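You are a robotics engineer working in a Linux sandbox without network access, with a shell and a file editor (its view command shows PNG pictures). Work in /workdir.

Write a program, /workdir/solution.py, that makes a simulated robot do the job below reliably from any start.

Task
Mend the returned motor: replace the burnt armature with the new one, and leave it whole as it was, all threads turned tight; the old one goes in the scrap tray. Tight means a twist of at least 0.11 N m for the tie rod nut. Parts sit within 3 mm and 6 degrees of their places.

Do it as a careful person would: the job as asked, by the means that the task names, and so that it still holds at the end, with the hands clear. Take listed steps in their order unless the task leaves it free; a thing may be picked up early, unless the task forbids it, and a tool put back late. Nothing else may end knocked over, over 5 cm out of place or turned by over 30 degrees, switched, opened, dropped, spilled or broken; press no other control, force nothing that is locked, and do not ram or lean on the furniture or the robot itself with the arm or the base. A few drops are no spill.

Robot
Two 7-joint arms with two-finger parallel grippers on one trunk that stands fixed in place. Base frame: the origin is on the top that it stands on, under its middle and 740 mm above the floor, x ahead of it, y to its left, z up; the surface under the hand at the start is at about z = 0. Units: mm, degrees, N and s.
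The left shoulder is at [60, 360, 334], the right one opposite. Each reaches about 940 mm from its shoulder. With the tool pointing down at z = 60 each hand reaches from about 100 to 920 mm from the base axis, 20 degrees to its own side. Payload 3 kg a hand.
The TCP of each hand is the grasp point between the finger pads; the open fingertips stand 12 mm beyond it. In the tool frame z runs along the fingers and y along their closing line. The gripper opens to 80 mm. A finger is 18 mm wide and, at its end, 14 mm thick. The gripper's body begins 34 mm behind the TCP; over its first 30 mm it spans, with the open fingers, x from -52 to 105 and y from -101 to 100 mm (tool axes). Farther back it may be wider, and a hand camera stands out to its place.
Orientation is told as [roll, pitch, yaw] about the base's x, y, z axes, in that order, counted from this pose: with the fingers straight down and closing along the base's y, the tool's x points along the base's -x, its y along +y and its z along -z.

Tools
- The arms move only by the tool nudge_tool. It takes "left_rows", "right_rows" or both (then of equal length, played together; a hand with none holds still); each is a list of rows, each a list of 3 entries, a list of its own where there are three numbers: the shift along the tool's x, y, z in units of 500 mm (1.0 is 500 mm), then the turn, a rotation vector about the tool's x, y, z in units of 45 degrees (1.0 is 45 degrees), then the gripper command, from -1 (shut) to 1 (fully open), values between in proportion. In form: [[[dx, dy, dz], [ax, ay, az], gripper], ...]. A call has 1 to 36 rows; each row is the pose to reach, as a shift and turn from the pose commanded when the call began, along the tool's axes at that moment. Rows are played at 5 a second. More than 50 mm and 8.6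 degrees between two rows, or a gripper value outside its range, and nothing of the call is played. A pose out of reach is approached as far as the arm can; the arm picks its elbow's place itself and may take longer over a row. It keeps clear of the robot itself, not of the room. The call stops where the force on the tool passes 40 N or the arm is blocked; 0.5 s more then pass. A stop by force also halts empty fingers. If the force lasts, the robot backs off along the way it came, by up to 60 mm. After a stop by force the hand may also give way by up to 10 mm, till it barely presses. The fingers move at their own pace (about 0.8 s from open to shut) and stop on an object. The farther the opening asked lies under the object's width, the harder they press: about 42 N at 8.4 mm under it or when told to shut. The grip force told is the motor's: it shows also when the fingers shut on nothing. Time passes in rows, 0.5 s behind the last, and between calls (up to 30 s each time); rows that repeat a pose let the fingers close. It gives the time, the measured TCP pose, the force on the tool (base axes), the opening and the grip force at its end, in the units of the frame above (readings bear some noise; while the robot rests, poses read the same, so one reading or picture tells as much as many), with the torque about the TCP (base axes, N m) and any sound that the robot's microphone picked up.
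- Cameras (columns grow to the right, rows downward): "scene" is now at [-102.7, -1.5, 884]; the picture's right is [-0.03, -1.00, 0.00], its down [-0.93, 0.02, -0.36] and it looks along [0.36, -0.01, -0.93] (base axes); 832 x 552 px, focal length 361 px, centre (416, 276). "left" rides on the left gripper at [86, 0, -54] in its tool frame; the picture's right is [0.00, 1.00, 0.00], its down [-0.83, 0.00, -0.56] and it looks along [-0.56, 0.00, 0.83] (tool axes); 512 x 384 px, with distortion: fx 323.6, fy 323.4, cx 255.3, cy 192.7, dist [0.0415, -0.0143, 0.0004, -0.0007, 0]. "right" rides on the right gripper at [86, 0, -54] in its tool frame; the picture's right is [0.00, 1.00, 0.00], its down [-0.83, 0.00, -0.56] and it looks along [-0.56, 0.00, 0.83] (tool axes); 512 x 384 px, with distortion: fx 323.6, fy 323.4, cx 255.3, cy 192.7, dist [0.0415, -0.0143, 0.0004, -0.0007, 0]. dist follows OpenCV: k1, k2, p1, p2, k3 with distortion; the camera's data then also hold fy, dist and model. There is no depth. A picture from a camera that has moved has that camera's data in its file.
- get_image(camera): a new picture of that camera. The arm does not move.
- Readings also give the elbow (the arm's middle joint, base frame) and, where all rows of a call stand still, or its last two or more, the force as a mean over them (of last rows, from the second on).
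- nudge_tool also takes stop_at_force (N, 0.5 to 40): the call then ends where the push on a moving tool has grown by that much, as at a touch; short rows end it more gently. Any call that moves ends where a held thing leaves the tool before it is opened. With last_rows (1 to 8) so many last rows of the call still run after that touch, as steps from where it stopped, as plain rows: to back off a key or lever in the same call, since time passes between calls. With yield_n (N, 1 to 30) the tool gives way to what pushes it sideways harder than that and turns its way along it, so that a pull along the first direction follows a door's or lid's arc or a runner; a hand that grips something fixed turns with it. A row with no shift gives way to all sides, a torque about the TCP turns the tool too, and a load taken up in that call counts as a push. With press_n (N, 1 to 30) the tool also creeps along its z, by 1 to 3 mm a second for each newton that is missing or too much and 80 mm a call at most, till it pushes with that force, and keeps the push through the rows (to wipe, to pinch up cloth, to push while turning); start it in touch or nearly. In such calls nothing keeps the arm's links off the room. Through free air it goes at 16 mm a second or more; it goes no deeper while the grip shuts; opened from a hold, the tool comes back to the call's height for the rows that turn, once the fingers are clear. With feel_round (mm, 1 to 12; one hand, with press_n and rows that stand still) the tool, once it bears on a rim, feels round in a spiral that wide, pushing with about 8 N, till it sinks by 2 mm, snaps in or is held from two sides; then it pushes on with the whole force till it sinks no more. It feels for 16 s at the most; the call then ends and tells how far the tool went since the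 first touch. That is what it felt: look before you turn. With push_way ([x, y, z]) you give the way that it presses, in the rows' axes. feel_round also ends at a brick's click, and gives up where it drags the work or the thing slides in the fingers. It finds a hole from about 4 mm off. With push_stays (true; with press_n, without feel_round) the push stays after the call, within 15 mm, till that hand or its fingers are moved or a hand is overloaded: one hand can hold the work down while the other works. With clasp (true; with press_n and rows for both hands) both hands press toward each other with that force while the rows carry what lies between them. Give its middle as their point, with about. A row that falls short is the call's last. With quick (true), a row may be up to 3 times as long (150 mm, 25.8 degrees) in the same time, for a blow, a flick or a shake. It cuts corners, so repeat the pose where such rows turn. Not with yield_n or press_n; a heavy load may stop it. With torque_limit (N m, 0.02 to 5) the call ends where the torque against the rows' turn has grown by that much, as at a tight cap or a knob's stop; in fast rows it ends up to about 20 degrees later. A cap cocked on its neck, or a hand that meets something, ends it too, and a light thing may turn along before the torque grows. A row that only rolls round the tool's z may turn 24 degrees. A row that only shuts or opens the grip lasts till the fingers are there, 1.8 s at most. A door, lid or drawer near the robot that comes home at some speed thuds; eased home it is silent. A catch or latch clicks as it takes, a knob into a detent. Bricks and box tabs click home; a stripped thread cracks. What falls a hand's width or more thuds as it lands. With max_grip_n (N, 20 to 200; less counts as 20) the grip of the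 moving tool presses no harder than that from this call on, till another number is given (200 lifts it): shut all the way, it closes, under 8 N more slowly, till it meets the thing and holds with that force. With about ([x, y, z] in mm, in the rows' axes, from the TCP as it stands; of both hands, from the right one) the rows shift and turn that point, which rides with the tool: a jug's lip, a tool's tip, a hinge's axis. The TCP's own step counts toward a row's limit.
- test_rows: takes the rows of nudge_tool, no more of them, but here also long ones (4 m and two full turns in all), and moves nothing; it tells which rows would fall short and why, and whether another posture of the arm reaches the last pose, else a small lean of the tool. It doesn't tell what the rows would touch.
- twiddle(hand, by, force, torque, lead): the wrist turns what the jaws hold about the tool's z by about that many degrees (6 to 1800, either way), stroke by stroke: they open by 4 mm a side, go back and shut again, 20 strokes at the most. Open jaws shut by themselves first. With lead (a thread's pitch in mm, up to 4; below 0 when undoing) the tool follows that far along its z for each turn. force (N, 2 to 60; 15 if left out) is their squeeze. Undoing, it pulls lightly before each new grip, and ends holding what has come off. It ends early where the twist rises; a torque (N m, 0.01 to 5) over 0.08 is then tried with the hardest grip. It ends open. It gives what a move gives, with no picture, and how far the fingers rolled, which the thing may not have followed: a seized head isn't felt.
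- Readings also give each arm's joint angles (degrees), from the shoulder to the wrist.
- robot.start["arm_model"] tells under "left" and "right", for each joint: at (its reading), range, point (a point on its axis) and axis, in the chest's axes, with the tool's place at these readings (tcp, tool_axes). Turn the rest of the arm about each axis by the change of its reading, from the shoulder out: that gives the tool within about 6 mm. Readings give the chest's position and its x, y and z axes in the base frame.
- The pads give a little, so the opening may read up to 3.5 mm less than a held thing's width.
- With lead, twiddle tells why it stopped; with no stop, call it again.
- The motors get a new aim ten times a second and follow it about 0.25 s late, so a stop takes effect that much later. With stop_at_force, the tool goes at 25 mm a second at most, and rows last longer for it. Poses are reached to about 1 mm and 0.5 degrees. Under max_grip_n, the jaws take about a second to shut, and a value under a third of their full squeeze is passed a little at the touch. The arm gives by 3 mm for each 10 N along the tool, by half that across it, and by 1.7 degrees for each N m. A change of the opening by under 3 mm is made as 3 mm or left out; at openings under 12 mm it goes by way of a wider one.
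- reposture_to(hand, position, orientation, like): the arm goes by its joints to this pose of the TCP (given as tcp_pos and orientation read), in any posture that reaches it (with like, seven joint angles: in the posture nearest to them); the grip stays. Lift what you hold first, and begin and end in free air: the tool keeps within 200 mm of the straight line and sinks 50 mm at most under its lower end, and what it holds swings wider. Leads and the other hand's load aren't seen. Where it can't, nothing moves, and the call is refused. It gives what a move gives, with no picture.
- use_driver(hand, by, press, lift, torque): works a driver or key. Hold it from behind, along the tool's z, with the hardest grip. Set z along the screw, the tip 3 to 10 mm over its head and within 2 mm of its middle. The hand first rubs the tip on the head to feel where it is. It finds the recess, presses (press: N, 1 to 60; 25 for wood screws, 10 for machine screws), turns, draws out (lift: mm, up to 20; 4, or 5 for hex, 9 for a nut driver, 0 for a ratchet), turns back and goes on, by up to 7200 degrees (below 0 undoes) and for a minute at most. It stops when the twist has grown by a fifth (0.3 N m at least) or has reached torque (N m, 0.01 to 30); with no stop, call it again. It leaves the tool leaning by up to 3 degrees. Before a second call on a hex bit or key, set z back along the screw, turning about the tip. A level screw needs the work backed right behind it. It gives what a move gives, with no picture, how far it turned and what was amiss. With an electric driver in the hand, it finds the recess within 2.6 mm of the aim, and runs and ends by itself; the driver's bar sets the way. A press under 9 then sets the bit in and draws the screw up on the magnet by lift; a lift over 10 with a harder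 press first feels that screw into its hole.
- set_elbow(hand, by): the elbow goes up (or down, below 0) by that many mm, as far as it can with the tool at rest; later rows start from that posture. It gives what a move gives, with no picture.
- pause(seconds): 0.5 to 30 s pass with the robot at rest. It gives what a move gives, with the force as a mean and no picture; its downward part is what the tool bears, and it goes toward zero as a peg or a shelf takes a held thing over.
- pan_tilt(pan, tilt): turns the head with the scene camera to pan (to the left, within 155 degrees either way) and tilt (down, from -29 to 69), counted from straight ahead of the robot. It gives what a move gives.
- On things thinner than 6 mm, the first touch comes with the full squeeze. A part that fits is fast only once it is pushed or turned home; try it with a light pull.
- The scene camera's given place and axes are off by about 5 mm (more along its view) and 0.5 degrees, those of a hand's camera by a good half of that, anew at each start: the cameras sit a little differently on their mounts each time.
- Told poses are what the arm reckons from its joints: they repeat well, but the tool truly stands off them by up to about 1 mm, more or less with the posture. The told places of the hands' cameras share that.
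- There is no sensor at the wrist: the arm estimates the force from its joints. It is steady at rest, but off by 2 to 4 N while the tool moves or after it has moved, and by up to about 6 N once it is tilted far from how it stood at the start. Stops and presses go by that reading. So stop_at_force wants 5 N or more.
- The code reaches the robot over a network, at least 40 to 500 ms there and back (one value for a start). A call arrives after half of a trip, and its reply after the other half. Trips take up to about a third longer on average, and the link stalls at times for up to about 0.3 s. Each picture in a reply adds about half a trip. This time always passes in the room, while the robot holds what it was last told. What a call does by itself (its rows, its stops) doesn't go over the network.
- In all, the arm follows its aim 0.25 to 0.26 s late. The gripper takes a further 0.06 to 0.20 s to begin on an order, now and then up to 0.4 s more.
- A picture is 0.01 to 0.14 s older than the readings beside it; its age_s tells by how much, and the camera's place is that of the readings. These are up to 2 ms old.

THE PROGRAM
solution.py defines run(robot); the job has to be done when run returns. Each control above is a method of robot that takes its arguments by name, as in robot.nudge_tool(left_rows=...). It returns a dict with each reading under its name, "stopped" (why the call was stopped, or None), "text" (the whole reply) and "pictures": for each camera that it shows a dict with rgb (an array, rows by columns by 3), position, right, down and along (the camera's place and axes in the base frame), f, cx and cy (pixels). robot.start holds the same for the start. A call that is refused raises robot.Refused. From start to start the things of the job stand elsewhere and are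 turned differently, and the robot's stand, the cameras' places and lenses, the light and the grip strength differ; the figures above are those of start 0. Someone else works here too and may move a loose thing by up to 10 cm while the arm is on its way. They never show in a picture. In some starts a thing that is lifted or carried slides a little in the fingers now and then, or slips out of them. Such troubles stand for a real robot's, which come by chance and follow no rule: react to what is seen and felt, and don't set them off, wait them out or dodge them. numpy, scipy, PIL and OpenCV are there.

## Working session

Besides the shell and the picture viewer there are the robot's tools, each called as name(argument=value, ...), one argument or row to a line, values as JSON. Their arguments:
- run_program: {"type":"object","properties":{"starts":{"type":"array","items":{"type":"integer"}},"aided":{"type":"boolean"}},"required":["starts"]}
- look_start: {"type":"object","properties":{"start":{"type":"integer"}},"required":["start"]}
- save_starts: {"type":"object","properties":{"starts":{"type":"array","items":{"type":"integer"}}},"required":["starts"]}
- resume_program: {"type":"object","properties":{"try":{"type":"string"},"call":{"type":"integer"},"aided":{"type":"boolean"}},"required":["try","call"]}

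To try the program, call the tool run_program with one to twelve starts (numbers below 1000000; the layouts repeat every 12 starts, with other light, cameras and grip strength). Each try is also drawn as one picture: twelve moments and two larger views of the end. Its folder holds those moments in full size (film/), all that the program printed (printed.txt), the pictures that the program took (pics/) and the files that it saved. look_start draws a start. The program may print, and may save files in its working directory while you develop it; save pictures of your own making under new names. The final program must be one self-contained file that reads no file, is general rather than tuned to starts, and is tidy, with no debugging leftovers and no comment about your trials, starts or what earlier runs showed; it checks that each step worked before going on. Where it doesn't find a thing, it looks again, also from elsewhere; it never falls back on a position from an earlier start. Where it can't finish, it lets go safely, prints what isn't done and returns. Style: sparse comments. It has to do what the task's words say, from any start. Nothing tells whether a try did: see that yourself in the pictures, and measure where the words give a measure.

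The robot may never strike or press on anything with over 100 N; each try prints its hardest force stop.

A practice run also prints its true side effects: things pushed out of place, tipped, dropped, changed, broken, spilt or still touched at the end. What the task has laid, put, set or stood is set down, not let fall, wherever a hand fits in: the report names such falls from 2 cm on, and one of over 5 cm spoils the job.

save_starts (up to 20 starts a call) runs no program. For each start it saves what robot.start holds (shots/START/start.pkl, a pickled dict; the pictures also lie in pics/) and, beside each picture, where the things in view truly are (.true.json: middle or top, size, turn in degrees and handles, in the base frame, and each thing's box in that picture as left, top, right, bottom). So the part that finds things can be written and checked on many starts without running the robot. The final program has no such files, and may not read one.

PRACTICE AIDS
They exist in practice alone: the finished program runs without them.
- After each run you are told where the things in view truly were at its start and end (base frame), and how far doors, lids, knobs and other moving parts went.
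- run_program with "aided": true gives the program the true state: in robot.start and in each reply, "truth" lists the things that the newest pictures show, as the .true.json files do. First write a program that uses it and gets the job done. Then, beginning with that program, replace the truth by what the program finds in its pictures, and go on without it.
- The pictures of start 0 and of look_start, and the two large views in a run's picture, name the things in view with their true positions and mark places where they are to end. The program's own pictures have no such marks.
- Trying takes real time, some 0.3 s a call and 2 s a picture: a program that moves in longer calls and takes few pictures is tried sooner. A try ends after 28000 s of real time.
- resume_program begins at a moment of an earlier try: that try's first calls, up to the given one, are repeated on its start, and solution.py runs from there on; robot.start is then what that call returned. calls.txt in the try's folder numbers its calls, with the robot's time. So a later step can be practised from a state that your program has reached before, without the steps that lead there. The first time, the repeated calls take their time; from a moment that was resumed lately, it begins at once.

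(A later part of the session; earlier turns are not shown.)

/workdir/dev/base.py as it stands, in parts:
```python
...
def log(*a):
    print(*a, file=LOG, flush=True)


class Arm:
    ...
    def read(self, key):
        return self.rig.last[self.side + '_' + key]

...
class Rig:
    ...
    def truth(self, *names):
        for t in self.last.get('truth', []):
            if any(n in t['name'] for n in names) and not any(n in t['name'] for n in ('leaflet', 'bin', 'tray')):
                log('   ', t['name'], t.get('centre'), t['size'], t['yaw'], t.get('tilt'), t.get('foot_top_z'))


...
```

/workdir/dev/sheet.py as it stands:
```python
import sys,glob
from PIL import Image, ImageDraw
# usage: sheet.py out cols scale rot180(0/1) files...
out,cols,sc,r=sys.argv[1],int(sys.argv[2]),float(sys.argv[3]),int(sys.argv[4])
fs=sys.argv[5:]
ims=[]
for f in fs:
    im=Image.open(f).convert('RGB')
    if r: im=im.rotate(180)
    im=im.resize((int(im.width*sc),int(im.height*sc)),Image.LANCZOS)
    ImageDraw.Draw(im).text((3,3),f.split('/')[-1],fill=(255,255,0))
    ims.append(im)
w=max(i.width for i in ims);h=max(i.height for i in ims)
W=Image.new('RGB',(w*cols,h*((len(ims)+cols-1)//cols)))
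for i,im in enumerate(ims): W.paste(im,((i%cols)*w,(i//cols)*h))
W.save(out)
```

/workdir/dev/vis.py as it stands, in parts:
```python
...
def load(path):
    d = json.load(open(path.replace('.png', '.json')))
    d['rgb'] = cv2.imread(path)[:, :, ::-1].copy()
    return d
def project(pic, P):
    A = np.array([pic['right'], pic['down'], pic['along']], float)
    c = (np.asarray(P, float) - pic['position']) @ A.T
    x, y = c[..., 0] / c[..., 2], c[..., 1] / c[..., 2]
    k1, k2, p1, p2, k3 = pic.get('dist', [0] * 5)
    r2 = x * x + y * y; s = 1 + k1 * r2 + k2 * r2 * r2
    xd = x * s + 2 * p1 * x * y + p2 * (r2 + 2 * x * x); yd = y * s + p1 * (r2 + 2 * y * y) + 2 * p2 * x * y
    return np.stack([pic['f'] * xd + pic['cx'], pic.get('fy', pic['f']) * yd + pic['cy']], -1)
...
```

View /tmp/s.png

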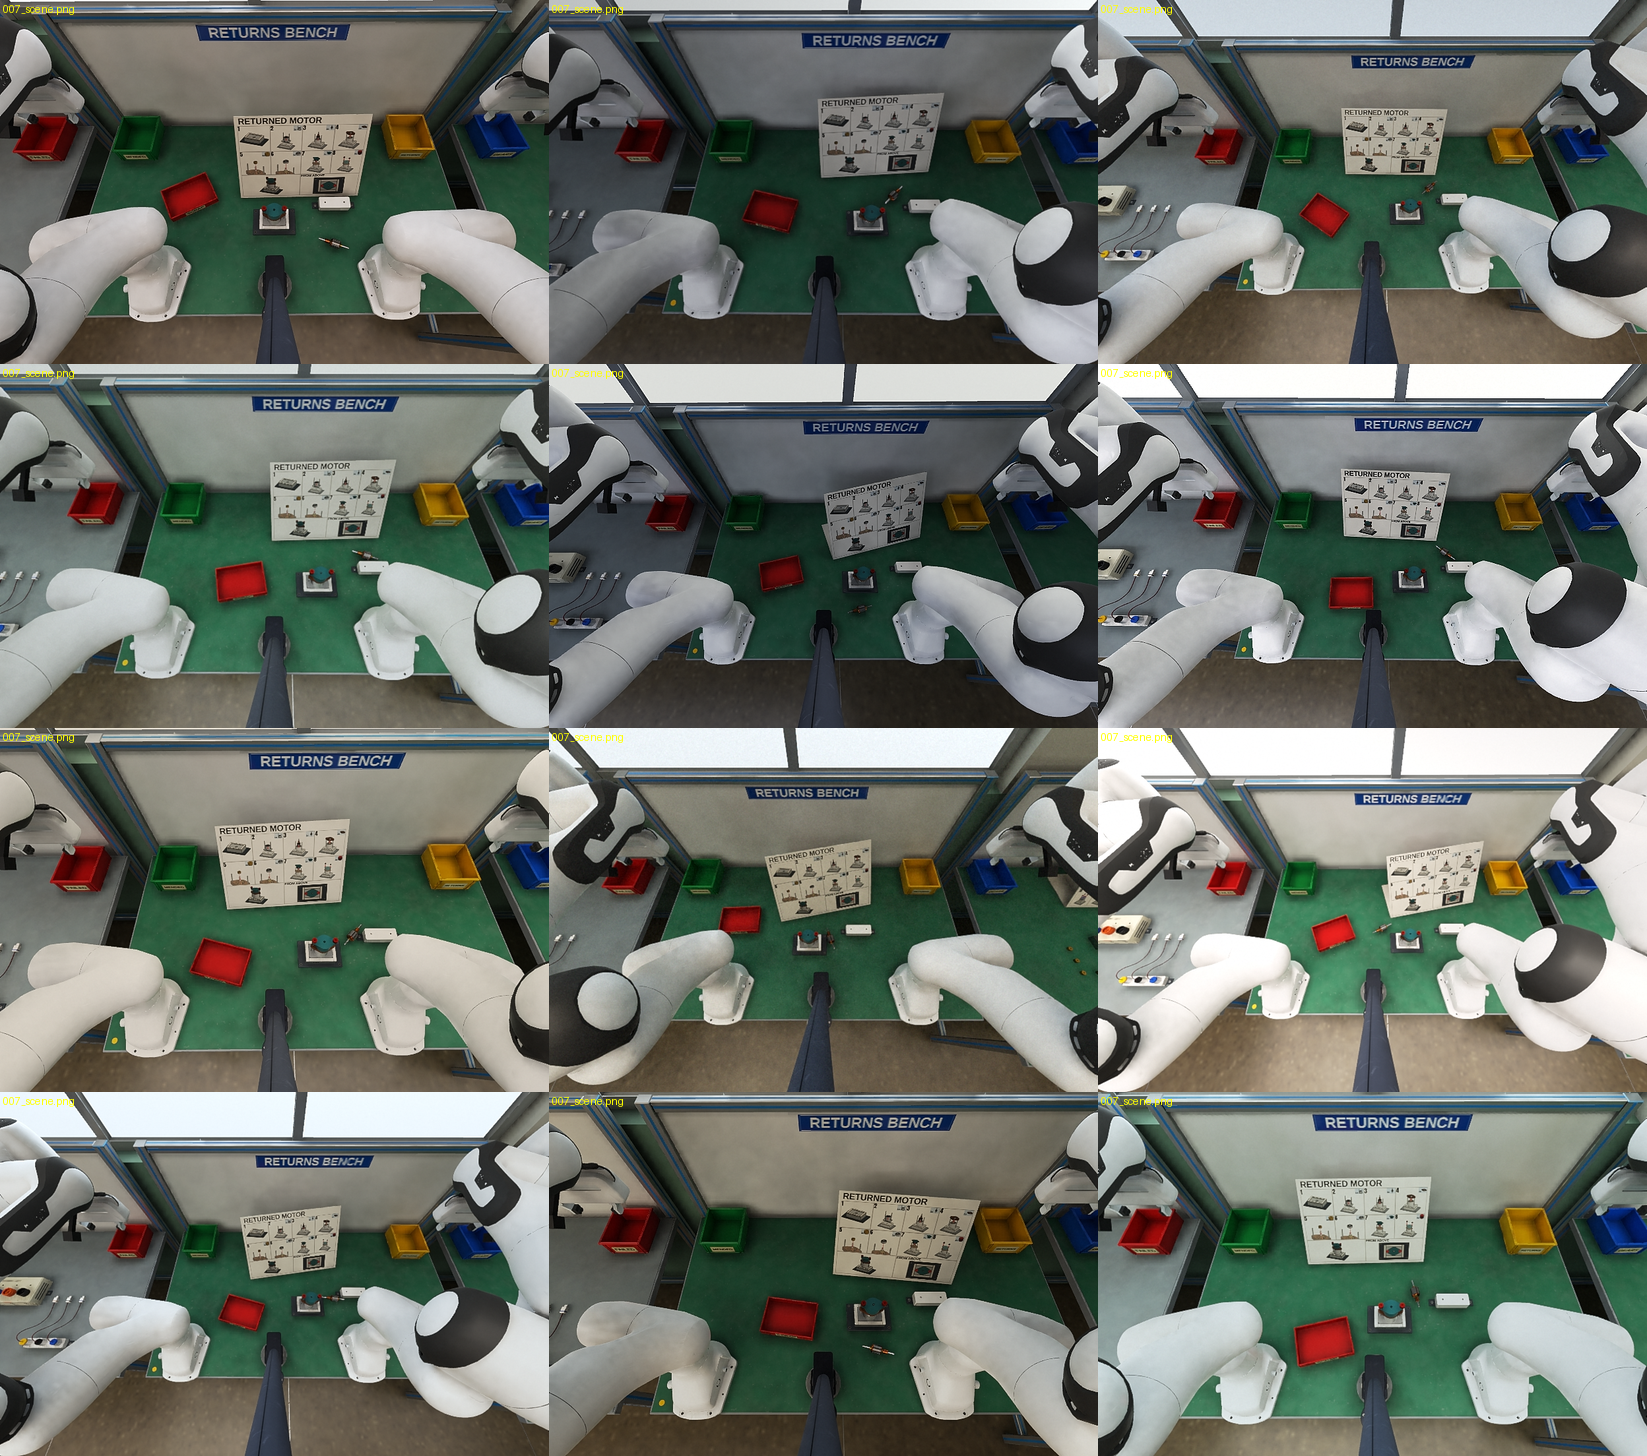

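```bash
cd /workdir; cat > /tmp/col.py <<'E'
import sys,glob,json; sys.path.insert(0,'dev')
from vis import *
np.set_printoptions(suppress=True,precision=2,linewidth=200)
def chroma(pic):
    f=np.log(cv2.GaussianBlur(pic['rgb'].astype(np.float32),(0,0),0.7)+4)
    c=np.dstack([f[...,0]-f[...,1],f[...,2]-f[...,1],f[...,1]])
    g=(c[...,0]<-0.3)&(c[...,1]<-0.08)&(c[...,1]>-0.7)
    return c,np.median(c[g],0),np.percentile(c[g],[5,95],axis=0)
def at(pic,c,P):
    u=project(pic,P); return c[int(round(u[1])),int(round(u[0]))]
for s in range(48,60):
    d=f'runs/017_start{s}'; T={t['name']:t for t in json.load(open(d+'/truth.json'))}
    m=np.array(T['motor housing']['centre']); ar=T['new armature']
    fs=sorted(glob.glob(d+'/pics/*left.png'))
    for f in [d+'/pics/007_scene.png',fs[2],fs[4]]:
        p=load(f); c,ref,pc=chroma(p)
        o=[at(p,c,[m[0]+10,m[1]+5,115])-ref, at(p,c,[m[0]+4.5,m[1]+31,129])-ref]
        print(s,f[-13:-4],'mat',ref,(pc-ref)[:,:2].ravel(),'teal',o[0],'nut',o[1])
E
python /tmp/col.py; python dev/sheet.py /tmp/s.png 6 0.54 1 $(for s in 48 52 55 56 57 58; do ls runs/017_start$s/pics/*left.png | tail -6; done)
```

```text
48 007_scene mat [-0.61 -0.33  4.34] [-0.11 -0.04  0.13  0.03] teal [-0.36  0.33 -0.52] nut [ 1.96  0.17 -1.23]
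48 /014_left mat [-0.6  -0.36  4.15] [-0.1  -0.03  0.14  0.12] teal [-0.07  0.33  0.01] nut [0.68 0.19 0.6 ]
48 /019_left mat [-0.56 -0.36  4.25] [-0.08 -0.03  0.09  0.04] teal [0.08 0.31 0.06] nut [ 2.47  0.14 -1.56]
49 007_scene mat [-0.72 -0.26  3.95] [-0.11 -0.04  0.39  0.13] teal [-0.05  0.34  0.11] nut [ 2.03  0.05 -0.86]
49 /014_left mat [-0.64 -0.28  4.17] [-0.09 -0.03  0.1   0.03] teal [0.08 0.31 0.21] nut [ 2.98  0.11 -2.34]
49 /019_left mat [-0.58 -0.25  4.28] [-0.11 -0.05  0.16  0.08] teal [0.01 0.31 0.11] nut [ 2.15  0.11 -0.91]
50 007_scene mat [-0.64 -0.31  4.45] [-0.13 -0.05  0.2   0.06] teal [-0.32  0.34 -0.39] nut [ 1.49  0.24 -0.99]
50 /014_left mat [-0.59 -0.31  4.32] [-0.09 -0.03  0.12  0.04] teal [0.01 0.35 0.01] nut [ 0.04  0.01 -0.02]
50 /019_left mat [-0.55 -0.31  4.41] [-0.07 -0.03  0.08  0.03] teal [0.11 0.31 0.04] nut [ 2.87  0.15 -2.51]
51 007_scene mat [-0.71 -0.32  4.57] [-0.13 -0.04  0.37  0.1 ] teal [-0.13  0.33 -0.07] nut [ 1.95  0.22 -1.3 ]
51 /014_left mat [-0.65 -0.32  4.49] [-0.1  -0.03  0.12  0.05] teal [-0.04  0.3   0.06] nut [ 2.43  0.06 -1.06]
51 /019_left mat [-0.61 -0.31  4.59] [-0.07 -0.03  0.09  0.04] teal [ 0.04  0.27 -0.09] nut [ 2.31  0.08 -0.95]
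52 007_scene mat [-0.75 -0.25  3.89] [-0.11 -0.05  0.38  0.13] teal [-0.24  0.33  0.14] nut [ 1.39  0.02 -0.73]
52 /014_left mat [-0.7  -0.18  4.15] [-0.1  -0.04  0.11  0.04] teal [0.11 0.29 0.28] nut [ 2.3   0.1  -0.73]
52 /019_left mat [-0.68 -0.16  4.2 ] [-0.13 -0.06  0.13  0.06] teal [0.02 0.31 0.08] nut [ 2.64  0.06 -1.8 ]
53 007_scene mat [-0.71 -0.27  4.24] [-0.11 -0.04  0.24  0.1 ] teal [-0.17  0.32  0.05] nut [ 1.32  0.02 -0.8 ]
53 /014_left mat [-0.7  -0.23  4.26] [-0.1  -0.04  0.14  0.05] teal [0.08 0.29 0.2 ] nut [ 2.59  0.18 -2.71]
53 /020_left mat [-0.66 -0.21  4.31] [-0.13 -0.05  0.19  0.09] teal [0.09 0.3  0.18] nut [ 2.75  0.17 -2.46]
54 007_scene mat [-0.64 -0.36  4.58] [-0.12 -0.03  0.13  0.05] teal [-0.24  0.33  0.08] nut [ 2.44  0.03 -1.62]
54 /015_left mat [-0.65 -0.33  4.56] [-0.09 -0.03  0.12  0.05] teal [-0.05  0.31  0.04] nut [ 2.65  0.   -1.98]
54 /020_left mat [-0.59 -0.3   4.67] [-0.07 -0.03  0.09  0.05] teal [ 0.06  0.3  -0.08] nut [ 2.13  0.12 -0.93]
55 007_scene mat [-0.65 -0.35  4.35] [-0.12 -0.06  0.18  0.06] teal [-0.27  0.34  0.04] nut [ 0.15  0.28 -0.13]
55 /014_left mat [-0.61 -0.33  4.34] [-0.1  -0.03  0.14  0.05] teal [-0.05  0.33  0.02] nut [ 2.05  0.06 -0.77]
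55 /019_left mat [-0.57 -0.33  4.42] [-0.09 -0.03  0.1   0.04] teal [0.05 0.3  0.08] nut [ 2.34  0.06 -0.86]
56 007_scene mat [-0.61 -0.32  4.86] [-0.11 -0.04  0.14  0.04] teal [-0.25  0.31  0.  ] nut [ 1.16  0.01 -0.52]
56 /014_left mat [-0.53 -0.36  4.62] [-0.1  -0.03  0.1   0.05] teal [-0.01  0.31 -0.03] nut [ 1.76  0.04 -0.66]
56 /019_left mat [-0.49 -0.34  4.68] [-0.07 -0.02  0.07  0.03] teal [ 0.14  0.29 -0.03] nut [ 2.19  0.05 -0.91]
57 007_scene mat [-0.67 -0.31  4.39] [-0.12 -0.05  0.17  0.05] teal [-0.17  0.33  0.02] nut [ 2.09  0.07 -1.29]
57 /015_left mat [-0.72 -0.28  4.28] [-0.1  -0.03  0.13  0.04] teal [-0.07  0.33  0.08] nut [ 2.45  0.13 -1.05]
57 /020_left mat [-0.65 -0.27  4.42] [-0.09 -0.03  0.14  0.04] teal [ 0.07  0.3  -0.  ] nut [ 2.29  0.03 -0.75]
58 007_scene mat [-0.67 -0.37  4.07] [-0.12 -0.04  0.15  0.05] teal [-0.03  0.35 -0.02] nut [ 2.26  0.22 -1.43]
58 /014_left mat [-0.64 -0.34  4.11] [-0.11 -0.05  0.14  0.08] teal [0.04 0.32 0.23] nut [ 2.34  0.14 -0.89]
58 /020_left mat [-0.57 -0.33  4.25] [-0.16 -0.05  0.21  0.06] teal [0.05 0.29 0.13] nut [ 2.49  0.09 -1.97]
59 007_scene mat [-0.69 -0.32  4.65] [-0.13 -0.04  0.36  0.1 ] teal [-0.23  0.33  0.07] nut [ 0.97  0.02 -0.2 ]
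59 /014_left mat [-0.62 -0.34  4.65] [-0.1  -0.03  0.13  0.05] teal [-0.01  0.34  0.01] nut [ 1.08  0.03 -0.22]
59 /019_left mat [-0.57 -0.32  4.72] [-0.1  -0.02  0.11  0.03] teal [0.1  0.3  0.02] nut [ 2.17  0.04 -0.89]
```

View /tmp/s.png

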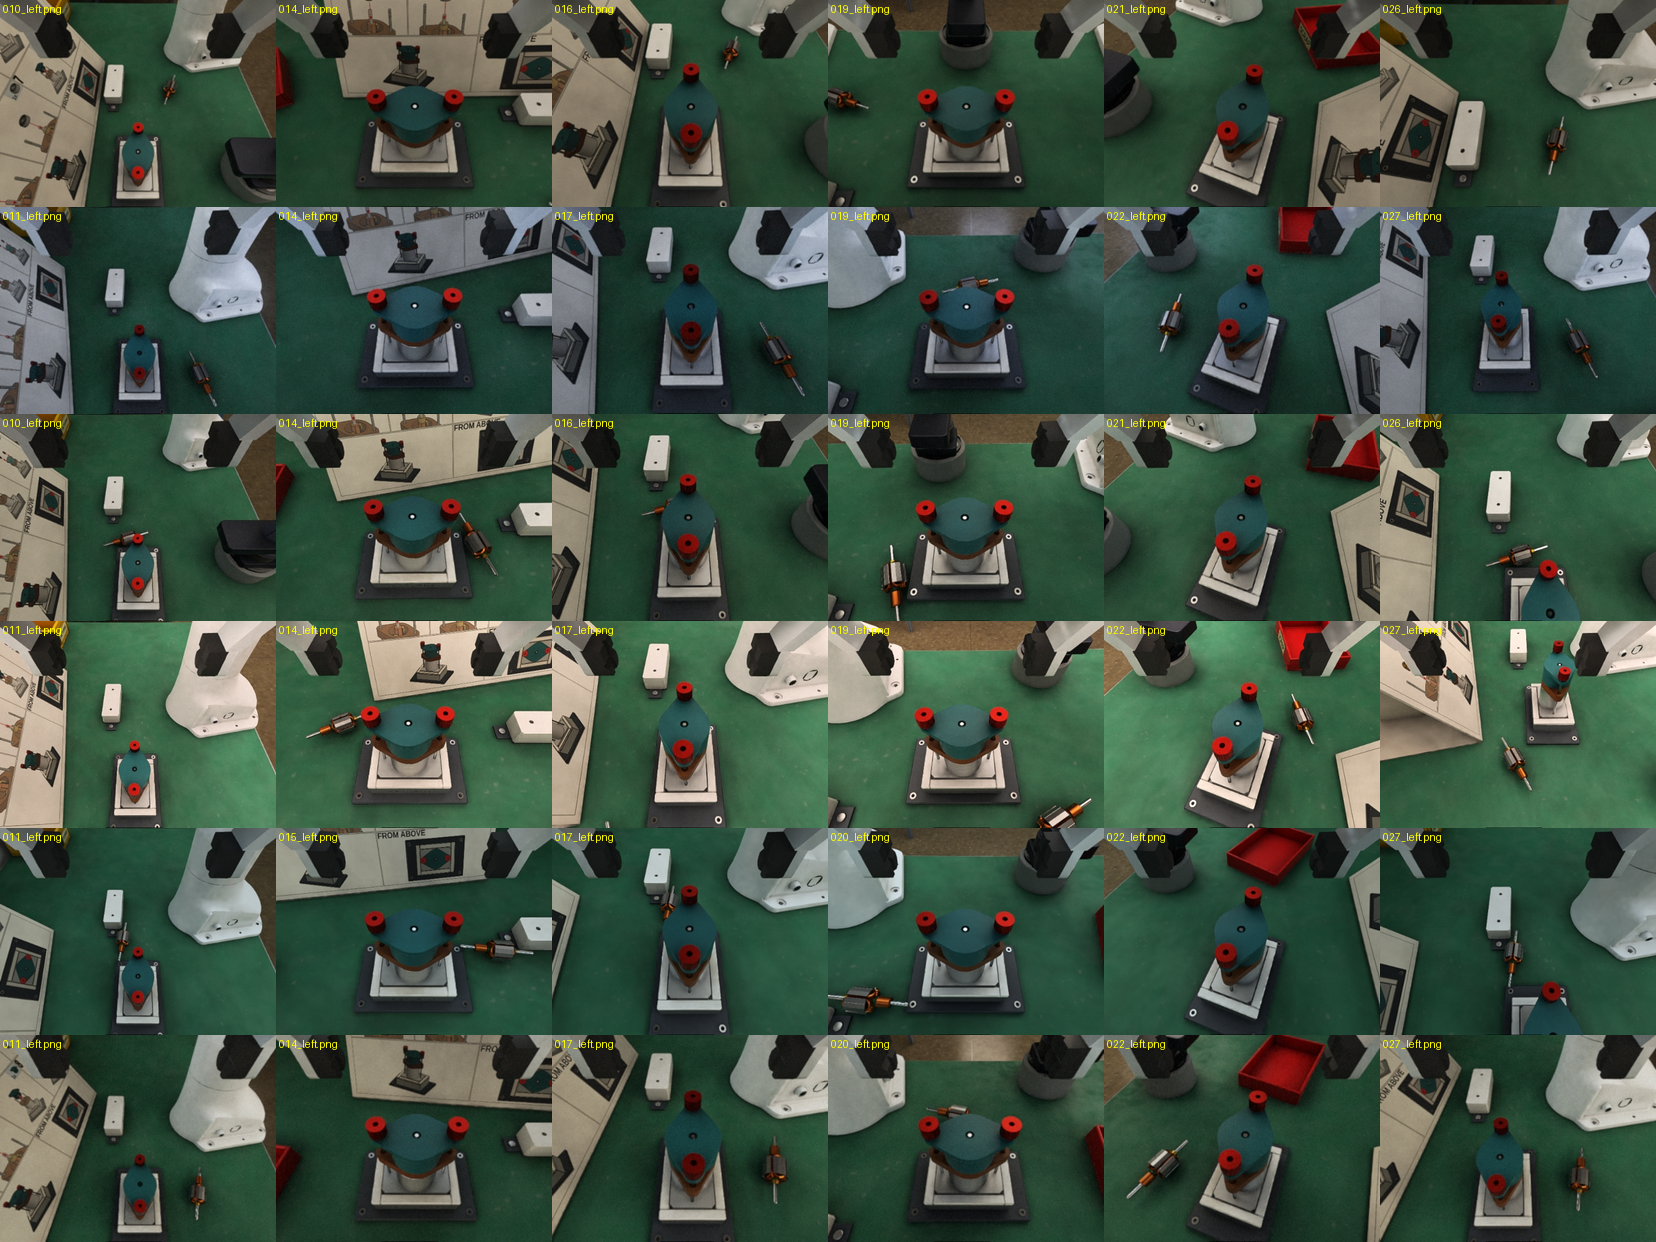

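```bash
cd /workdir; cat > /tmp/col2.py <<'E'
import sys,glob,json; sys.path.insert(0,'dev')
from vis import *
def chroma(pic):
    f=np.log(cv2.GaussianBlur(pic['rgb'].astype(np.float32),(0,0),0.7)+4)
    c=np.dstack([f[...,0]-f[...,1],f[...,2]-f[...,1],f[...,1]])
    g=(c[...,0]<-0.3)&(c[...,1]<-0.08)&(c[...,1]>-0.7)
    return c-np.median(c[g],0)
ramp=lambda x,lo,hi:np.clip((x-lo)/(hi-lo),0,1)
rows=[]
for f in ['runs/009_start1/pics/105_left.png','runs/014_start1/pics/171_left.png','runs/017_start52/pics/022_left.png','runs/017_start58/pics/022_left.png','runs/017_start56/pics/022_left.png','runs/010_start1/pics/172_left.png']:
    p=load(f); c=chroma(p); a,b=c[...,0],c[...,1]
    solid=ramp(np.maximum(abs(a)/0.3,abs(b)/0.13),0.8,1.6)
    red=ramp(a,0.8,1.7)*ramp(b,-0.3,-0.1); rust=ramp(a,0.8,1.2)*ramp(-b,0.05,0.25); brass=ramp(-b,0.3,0.7)*ramp(a,0.3,0.6)*ramp(a,1.3,1.1); teal=ramp(b,0.08,0.24)*ramp(a,0.42,0.25)
    g=lambda x:np.dstack([x]*3)
    rows.append(np.hstack([p['rgb'],255*g(solid),255*np.dstack([red,brass,teal]),255*g(rust)])[::-1,::-1])
    if '105' in f or '171' in f:
        for n,(u,v) in {'ring':(260,260),'brush':(227,188),'x':(256,220),'y':(256,200)}.items(): print(f,n,c[v,u])
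im=np.vstack(rows).astype(np.uint8); cv2.imwrite('/tmp/s.png',cv2.resize(im[:,:,::-1],None,fx=.75,fy=.75,interpolation=cv2.INTER_AREA))
E
python /tmp/col2.py
```

```text
runs/009_start1/pics/105_left.png ring [ 0.81096244  0.11921263 -0.35967064]
runs/009_start1/pics/105_left.png brush [ 0.65482736 -0.7700062   0.52656126]
runs/009_start1/pics/105_left.png x [ 1.176734   -0.31579232 -1.7986233 ]
runs/009_start1/pics/105_left.png y [ 0.64837956  0.20965958 -0.81135035]
runs/014_start1/pics/171_left.png ring [ 1.0754495  -0.19721866 -0.36494684]
runs/014_start1/pics/171_left.png brush [ 1.637912 -0.302763 -1.771286]
runs/014_start1/pics/171_left.png x [ 1.0147018  -1.0760899  -0.51894903]
runs/014_start1/pics/171_left.png y [ 1.2460976   0.13200593 -2.6792417 ]
```

View /tmp/s.png

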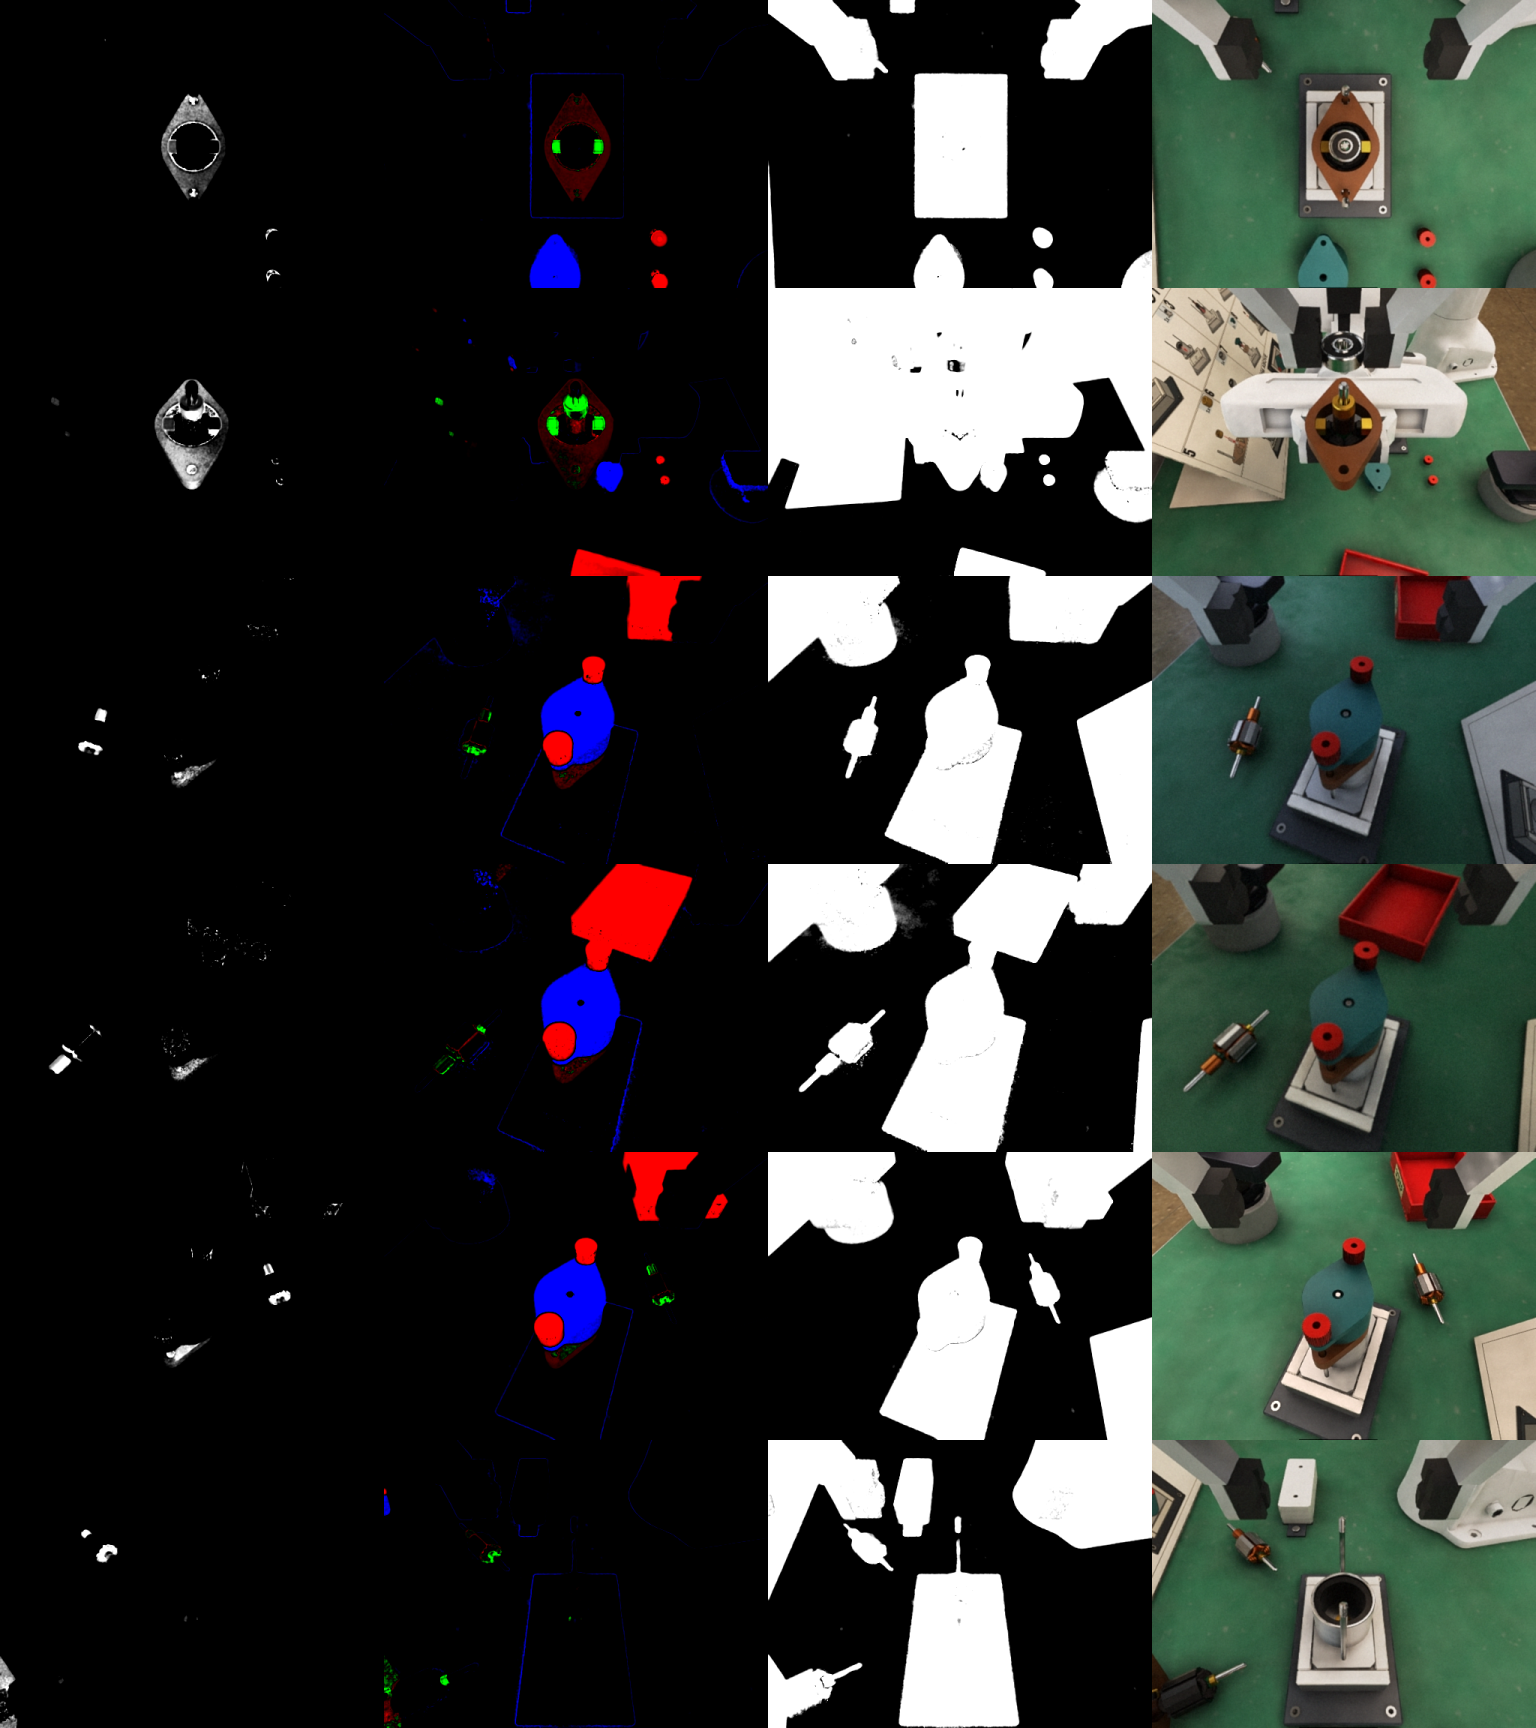

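```bash
mkdir -p /workdir/src; cd /workdir
cat > src/1_shapes.py <<'E'
"""Replaces the armature of the returned motor.

The left hand strips and rebuilds the motor. The right hand holds the old armature while its
bearing is pulled, lays it in the tray, and holds the new one upright for the left hand to take.
Units are mm, degrees and N, in the base frame.
"""
from collections import namedtuple

import cv2
import numpy as np
from scipy.spatial.transform import Rotation

UP = np.array([0.0, 0.0, 1.0])
DOWN_AXES = np.diag([-1.0, 1.0, -1.0])


def turn(yaw):
    return Rotation.from_euler('z', yaw, degrees=True).as_matrix()


def frame(yaw, pitch=0.0, roll=0.0):
    return Rotation.from_euler('xyz', [roll, pitch, yaw], degrees=True).as_matrix() @ DOWN_AXES


def angles(axes):
    return Rotation.from_matrix(axes @ DOWN_AXES).as_euler('xyz', degrees=True)


def along(yaw):
    return turn(yaw)[:, 0]


def wrap(angle, period=360.0):
    return (angle + period / 2) % period - period / 2


def level(point, z):
    return np.array([point[0], point[1], z], float)


def apart(a, b):
    return np.hypot(a[0] - b[0], a[1] - b[1])


def ramp(value, zero, one):
    return np.clip((value - zero) / (one - zero), 0, 1)


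# Shapes: convex pieces under the colour they show, with the long side along x and the foot at z = 0.

def post(radius, low, high, x=0.0):
    a = np.linspace(0, 2 * np.pi, 48, endpoint=False)
    return np.vstack([np.c_[x + radius * np.cos(a), radius * np.sin(a), 0 * a + z] for z in (low, high)])


def flange(radius, low, high):
    return np.vstack([post(radius, low, high), post(6, low, high, -ROD), post(6, low, high, ROD)])


def roller(radius, start, end):
    return post(radius, start, end)[:, ::-1] + CORE_RADIUS * UP


def block(length, width, high):
    return np.array([[x * length / 2, y * width / 2, z] for x in (-1, 1) for y in (-1, 1) for z in (0, high)])


ROD = 31.0
CORE_RADIUS = 15.0

Shape = namedtuple('Shape', 'period layers')
Fit = namedtuple('Fit', 'score place yaw')


def coloured(period, colour, *pieces):
    return Shape(period, [('solid', pieces), (colour, pieces)])


NUT = coloured(0, 'red', post(7.5, 0, 14))
SPACER = coloured(0, 'warm', post(6, 0, 8))
BEARING = coloured(0, 'grey', post(9.5, 0, 7))
RING = coloured(180, 'warm', flange(22, 0, 12))
SHIELD = coloured(180, 'teal', flange(22.5, 23, 27), post(22.5, 0, 27))
ARMATURE = Shape(360, [
    ('solid', [roller(2.5, -45, 55.7), roller(12, -17, 17.5), roller(15, -12.5, 12.5), roller(6.3, 17, 35.5)]),
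    ('warm', [roller(6.3, 19.5, 35.5)])])
MOTOR = Shape(180, [('red', [post(7.5, 115, 129, -ROD), post(7.5, 115, 129, ROD)]),
                    ('teal', [flange(22.5, 111, 115), post(22.5, 88, 115)])])
NUTS_ON = Shape(180, MOTOR.layers[:1])
RODS = Shape(180, [('solid', [post(2, 110, 122, -ROD), post(2, 110, 122, ROD)])])
TRAY = coloured(180, 'red', block(170, 120, 30))
LEAFLET = Shape(360, [('solid', [np.array([[x, y, z] for y in (-210, 210) for x, z in ((0, 0), (42, 60), (90, 0))])])])


class View:
    """A picture, split into colours by their hue relative to the green mat."""

    FINGER_ROW = 272

    def __init__(self, picture, shift=0.0, rows=None):
        self.picture = picture
        self.origin = np.array(picture['position'], float) + shift
        self.axes = np.array([picture[key] for key in ('right', 'down', 'along')], float)
        light = np.log(cv2.GaussianBlur(np.asarray(picture['rgb'], np.float32), (0, 0), 0.7) + 4)
        hue = light[..., ::2] - light[..., 1:2]
        mat = np.array([-0.62, -0.31], np.float32)
        for spread in ((0.3, 0.2), (0.2, 0.08)):
            alike = (np.abs(hue - mat) < spread).all(-1)
            if alike.sum() > 2000:
                mat = np.median(hue[alike], axis=0)
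        r, b = np.moveaxis(hue - mat, -1, 0)
        seen = np.zeros_like(r)
        seen[1:rows or -1, 1:-1] = 1
        solid = ramp(np.maximum(abs(r) / 0.3, abs(b) / 0.13), 0.8, 1.6)
        colours = dict(seen=1, solid=solid, mat=1 - solid,
                       red=ramp(r, 0.8, 1.7) * ramp(b, -0.3, -0.1),
                       teal=ramp(b, 0.08, 0.24) * ramp(r, 0.42, 0.25),
                       warm=ramp(r, 0.45, 0.85) * ramp(b, 0.02, -0.1),
                       grey=solid * ramp(r, 1.0, 0.8) * ramp(b, -0.15, 0.0))
        self.colours = {name: seen * share for name, share in colours.items()}

    def project(self, points):
        x, y, depth = np.moveaxis((points - self.origin) @ self.axes.T, -1, 0)
        x, y = x / np.maximum(depth, 1), y / np.maximum(depth, 1)
        k1, k2, p1, p2, _ = self.picture.get('dist', [0] * 5)
        r2 = np.minimum(x * x + y * y, 2)
        scale = 1 + k1 * r2 + k2 * r2 * r2
        u = x * scale + 2 * p1 * x * y + p2 * (r2 + 2 * x * x)
        v = y * scale + 2 * p2 * x * y + p1 * (r2 + 2 * y * y)
        f = self.picture['f']
        return (np.float32(f * u + self.picture['cx']), np.float32(self.picture.get('fy', f) * v + self.picture['cy']))

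    def sample(self, colour, points):
        return cv2.remap(self.colours[colour], *self.project(points), cv2.INTER_LINEAR)

    def cast(self, points, z):
        """Where the points appear to lie on the level z."""
        rays = points - self.origin
        return self.origin + rays * (z - self.origin[2]) / rays[:, 2:]

    def match(self, shape, place, yaws, reach, cell, blur):
        """Slides the shape's outlines over a plan of the picture; a perfect fit scores 1."""
        corners = np.vstack([piece for _, pieces in shape.layers for piece in pieces])
        z = place[2] + corners[:, 2].mean()
        outlines = [[[(self.cast(piece @ turn(yaw).T + place, z) - place)[:, :2] / cell for piece in pieces]
                     for _, pieces in shape.layers] for yaw in yaws]
        half = int(max(abs(piece).max() for o in outlines for pieces in o for piece in pieces) + 4 * blur / cell) + 2
        slide = int(reach / cell) + 1
        steps = np.arange(-half - slide, half + slide + 1) * cell
        plane = np.stack([*np.meshgrid(steps + place[0], steps + place[1]), np.full((len(steps),) * 2, z)], -1)
        plans = [self.sample(colour, plane) for colour, _ in shape.layers]
        scores = np.ones((len(yaws), 2 * slide + 1, 2 * slide + 1), np.float32)
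        for score, outline in zip(scores, outlines):
            for plan, pieces in zip(plans, outline):
                mask = np.zeros((2 * half + 1,) * 2, np.uint8)
                for piece in pieces:
                    cv2.fillConvexPoly(mask, cv2.convexHull(np.int32(np.round((piece + half) * 16))), 1, shift=4)
                mask = np.float32(mask)
                kernel = -cv2.Laplacian(cv2.GaussianBlur(mask, (0, 0), blur / cell), -1)
                fit = cv2.matchTemplate(plan, kernel / (kernel * mask).sum(), cv2.TM_CCORR)
                score *= np.maximum(fit, 1e-3) ** (1 / len(plans))
        k, v, u = np.unravel_index(scores.argmax(), scores.shape)
        shift = np.array([summit(scores[k, v]) - slide, summit(scores[k, :, u]) - slide, 0]) * cell
        yaw = np.interp(summit(scores.max((1, 2))), np.arange(len(yaws)), yaws)
        return Fit(float(scores[k, v, u]), place + shift, yaw)

    def pixel(self, place):
        return np.linalg.norm(place - self.origin) / self.picture['f']

    def search(self, shape, place, reach):
        """Looks for the shape, turned any way, within reach of a place."""
        cell = max(1.0, self.pixel(place))
        fit = self.match(shape, place, np.arange(0, shape.period or 1, 8.0), reach, cell, 2 * cell)
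        return self.refine(shape, fit.place, fit.yaw, 10 * cell)

    def refine(self, shape, place, yaw, reach=6.0):
        pixel = self.pixel(place + shape.layers[0][1][0][:, 2].max() * UP)
        fit = Fit(0, np.array(place, float), yaw)
        for span, step, cell, blur in ((reach, 3.0, pixel, 3 * pixel), (3 * pixel, 0.6, pixel / 2, 1.5 * pixel)):
            yaws = fit.yaw + step * (np.arange(-3, 4) if shape.period else np.zeros(1))
            fit = self.match(shape, fit.place, yaws, span, cell, blur)
        return fit


def summit(values):
    i = int(np.argmax(values))
    if not 0 < i < len(values) - 1:
        return i
    before, top, after = values[i - 1:i + 2]
    return i + 0.5 * (after - before) / max(2 * top - before - after, 1e-9)
E
cat > /tmp/t1.py <<'E'
import sys,glob,json,time; sys.path.insert(0,'dev')
from vis import load
exec(open('src/1_shapes.py').read())
np.set_printoptions(suppress=True,precision=2,linewidth=200)
for d in sorted(glob.glob('runs/017_start*'))+sorted(glob.glob('runs/016*'))[:2]:
    T={t['name']:t for t in json.load(open(d+'/truth.json'))}
    m=level(T['motor housing']['centre'],0); ar=T['new armature']; t0=time.time()
    v=View(load(d+'/pics/007_scene.png'))
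    f=v.search(MOTOR,np.array([220.,-50,0]),250); o='%s motor %.2f %s %.0f'%(d[-2:],f.score,(f.place-m)[:2],f.yaw)
    t=T['scrap tray']; f=v.search(TRAY,np.array([220.,100,0]),350); o+=' | tray %.2f %s %.0f'%(f.score,(f.place-(t.get('centre') or t.get('top')))[:2],wrap(f.yaw-t['yaw'],180))
    t=T['returned motor leaflet']; f=v.match(LEAFLET,np.array([370.,-100,0]),np.arange(-30,31,3.),250,4,8);f=v.refine(LEAFLET,f.place,f.yaw,20); o+=' | leaf %.2f %s %.0f'%(f.score,(f.place+96.5*along(f.yaw)-t['centre'])[:2],f.yaw-t['yaw']-90)
    c=np.array(ar['centre'])+5*along(ar['yaw']);f=v.search(ARMATURE,np.array([220.,-150,0]),300); o+=' | arm %.2f %s %.0f'%(f.score,(f.place-c)[:2],wrap(f.yaw-ar['yaw']-180))
    print(o,'%.1fs'%(time.time()-t0))
    if '017' not in d: continue
    fs=sorted(glob.glob(d+'/pics/*left.png'))[1:]; V=[View(load(x),rows=272) for x in fs]
    F=[V[i].refine(NUTS_ON,m,90,8) for i in (1,3,2)]
    o='    nuts '+' '.join('%.2f %s %.1f'%(f.score,(f.place-m)[:2],f.yaw) for f in F)+' mean %s'%((F[0].place+F[1].place)/2-m)[:2]
    for i in (0,5):
        f=V[i].search(ARMATURE,m,250); o+=' | arm %.2f %s %.0f'%(f.score,(f.place-c)[:2],wrap(f.yaw-ar['yaw']-180))
    print(o,'%.1fs'%(time.time()-t0))
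E
python /tmp/t1.py
```

```text
Traceback (most recent call last):
  File "/tmp/t1.py", line 11, in <module>
    t=T['returned motor leaflet']; f=v.match(LEAFLET,np.array([370.,-100,0]),np.arange(-30,31,3.),250,4,8);f=v.refine(LEAFLET,f.place,f.yaw,20); o+=' | leaf %.2f %s %.0f'%(f.score,(f.place+96.5*along(f.yaw)-t['centre'])[:2],f.yaw-t['yaw']-90)
      ~^^^^^^^^^^^^^^^^^^^^^^^^^^
KeyError: 'returned motor leaflet'
```

```bash
cd /workdir; python -c "
import json
for t in json.load(open('runs/017_start48/truth.json')): print(t)"; sed -i "s/T\['returned motor leaflet'\]/next(x for n,x in T.items() if 'leaflet' in n)/" /tmp/t1.py; python /tmp/t1.py
```

```text
{'name': 'motor housing', 'centre': [210.0, 0.0, 76.0], 'size': [76.0, 48.0, 92.0], 'yaw': -90.0, 'tilt': 0, 'foot_top_z': [30.0, 122.0]}
{'name': 'new armature', 'centre': [131.0, -195.0, 15.0], 'size': [30.0, 30.0, 100.0], 'yaw': -110.0, 'tilt': 90, 'foot_top_z': [0.0, 30.0]}
{'name': 'brush ring', 'centre': [210.0, 0.0, 82.0], 'size': [74.0, 44.0, 12.0], 'yaw': -90.0, 'tilt': 0, 'foot_top_z': [76.0, 88.0]}
{'name': 'end shield', 'centre': [210.0, 0.0, 101.0], 'size': [74.0, 45.0, 27.0], 'yaw': -90.0, 'tilt': 0, 'foot_top_z': [88.0, 115.0]}
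{'name': 'tie rod nut', 'centre': [210.0, 31.0, 122.0], 'size': [15.0, 14.0, 14.0], 'yaw': -90.0, 'tilt': 0, 'foot_top_z': [115.0, 129.0]}
{'name': 'tie rod nut', 'centre': [210.0, -31.0, 122.0], 'size': [15.0, 14.0, 14.0], 'yaw': -90.0, 'tilt': 0, 'foot_top_z': [115.0, 129.0]}
{'name': 'scrap tray', 'top': [304.0, 300.0, 4.0], 'size': [158.0, 108.0], 'yaw': -63.0}
{'name': 'parts bin', 'centre': [545.0, 520.0, 35.0], 'size': [140.0, 160.0, 70.0], 'yaw': -90.0, 'tilt': 0, 'foot_top_z': [0.0, 70.0]}
{'name': 'parts bin', 'centre': [545.0, -520.0, 35.0], 'size': [140.0, 160.0, 70.0], 'yaw': -90.0, 'tilt': 0, 'foot_top_z': [0.0, 70.0]}Traceback (most recent call last):
  File "/tmp/t1.py", line 11, in <module>
    t=next(x for n,x in T.items() if 'leaflet' in n); f=v.match(LEAFLET,np.array([370.,-100,0]),np.arange(-30,31,3.),250,4,8);f=v.refine(LEAFLET,f.place,f.yaw,20); o+=' | leaf %.2f %s %.0f'%(f.score,(f.place+96.5*along(f.yaw)-t['centre'])[:2],f.yaw-t['yaw']-90)
StopIteration
```

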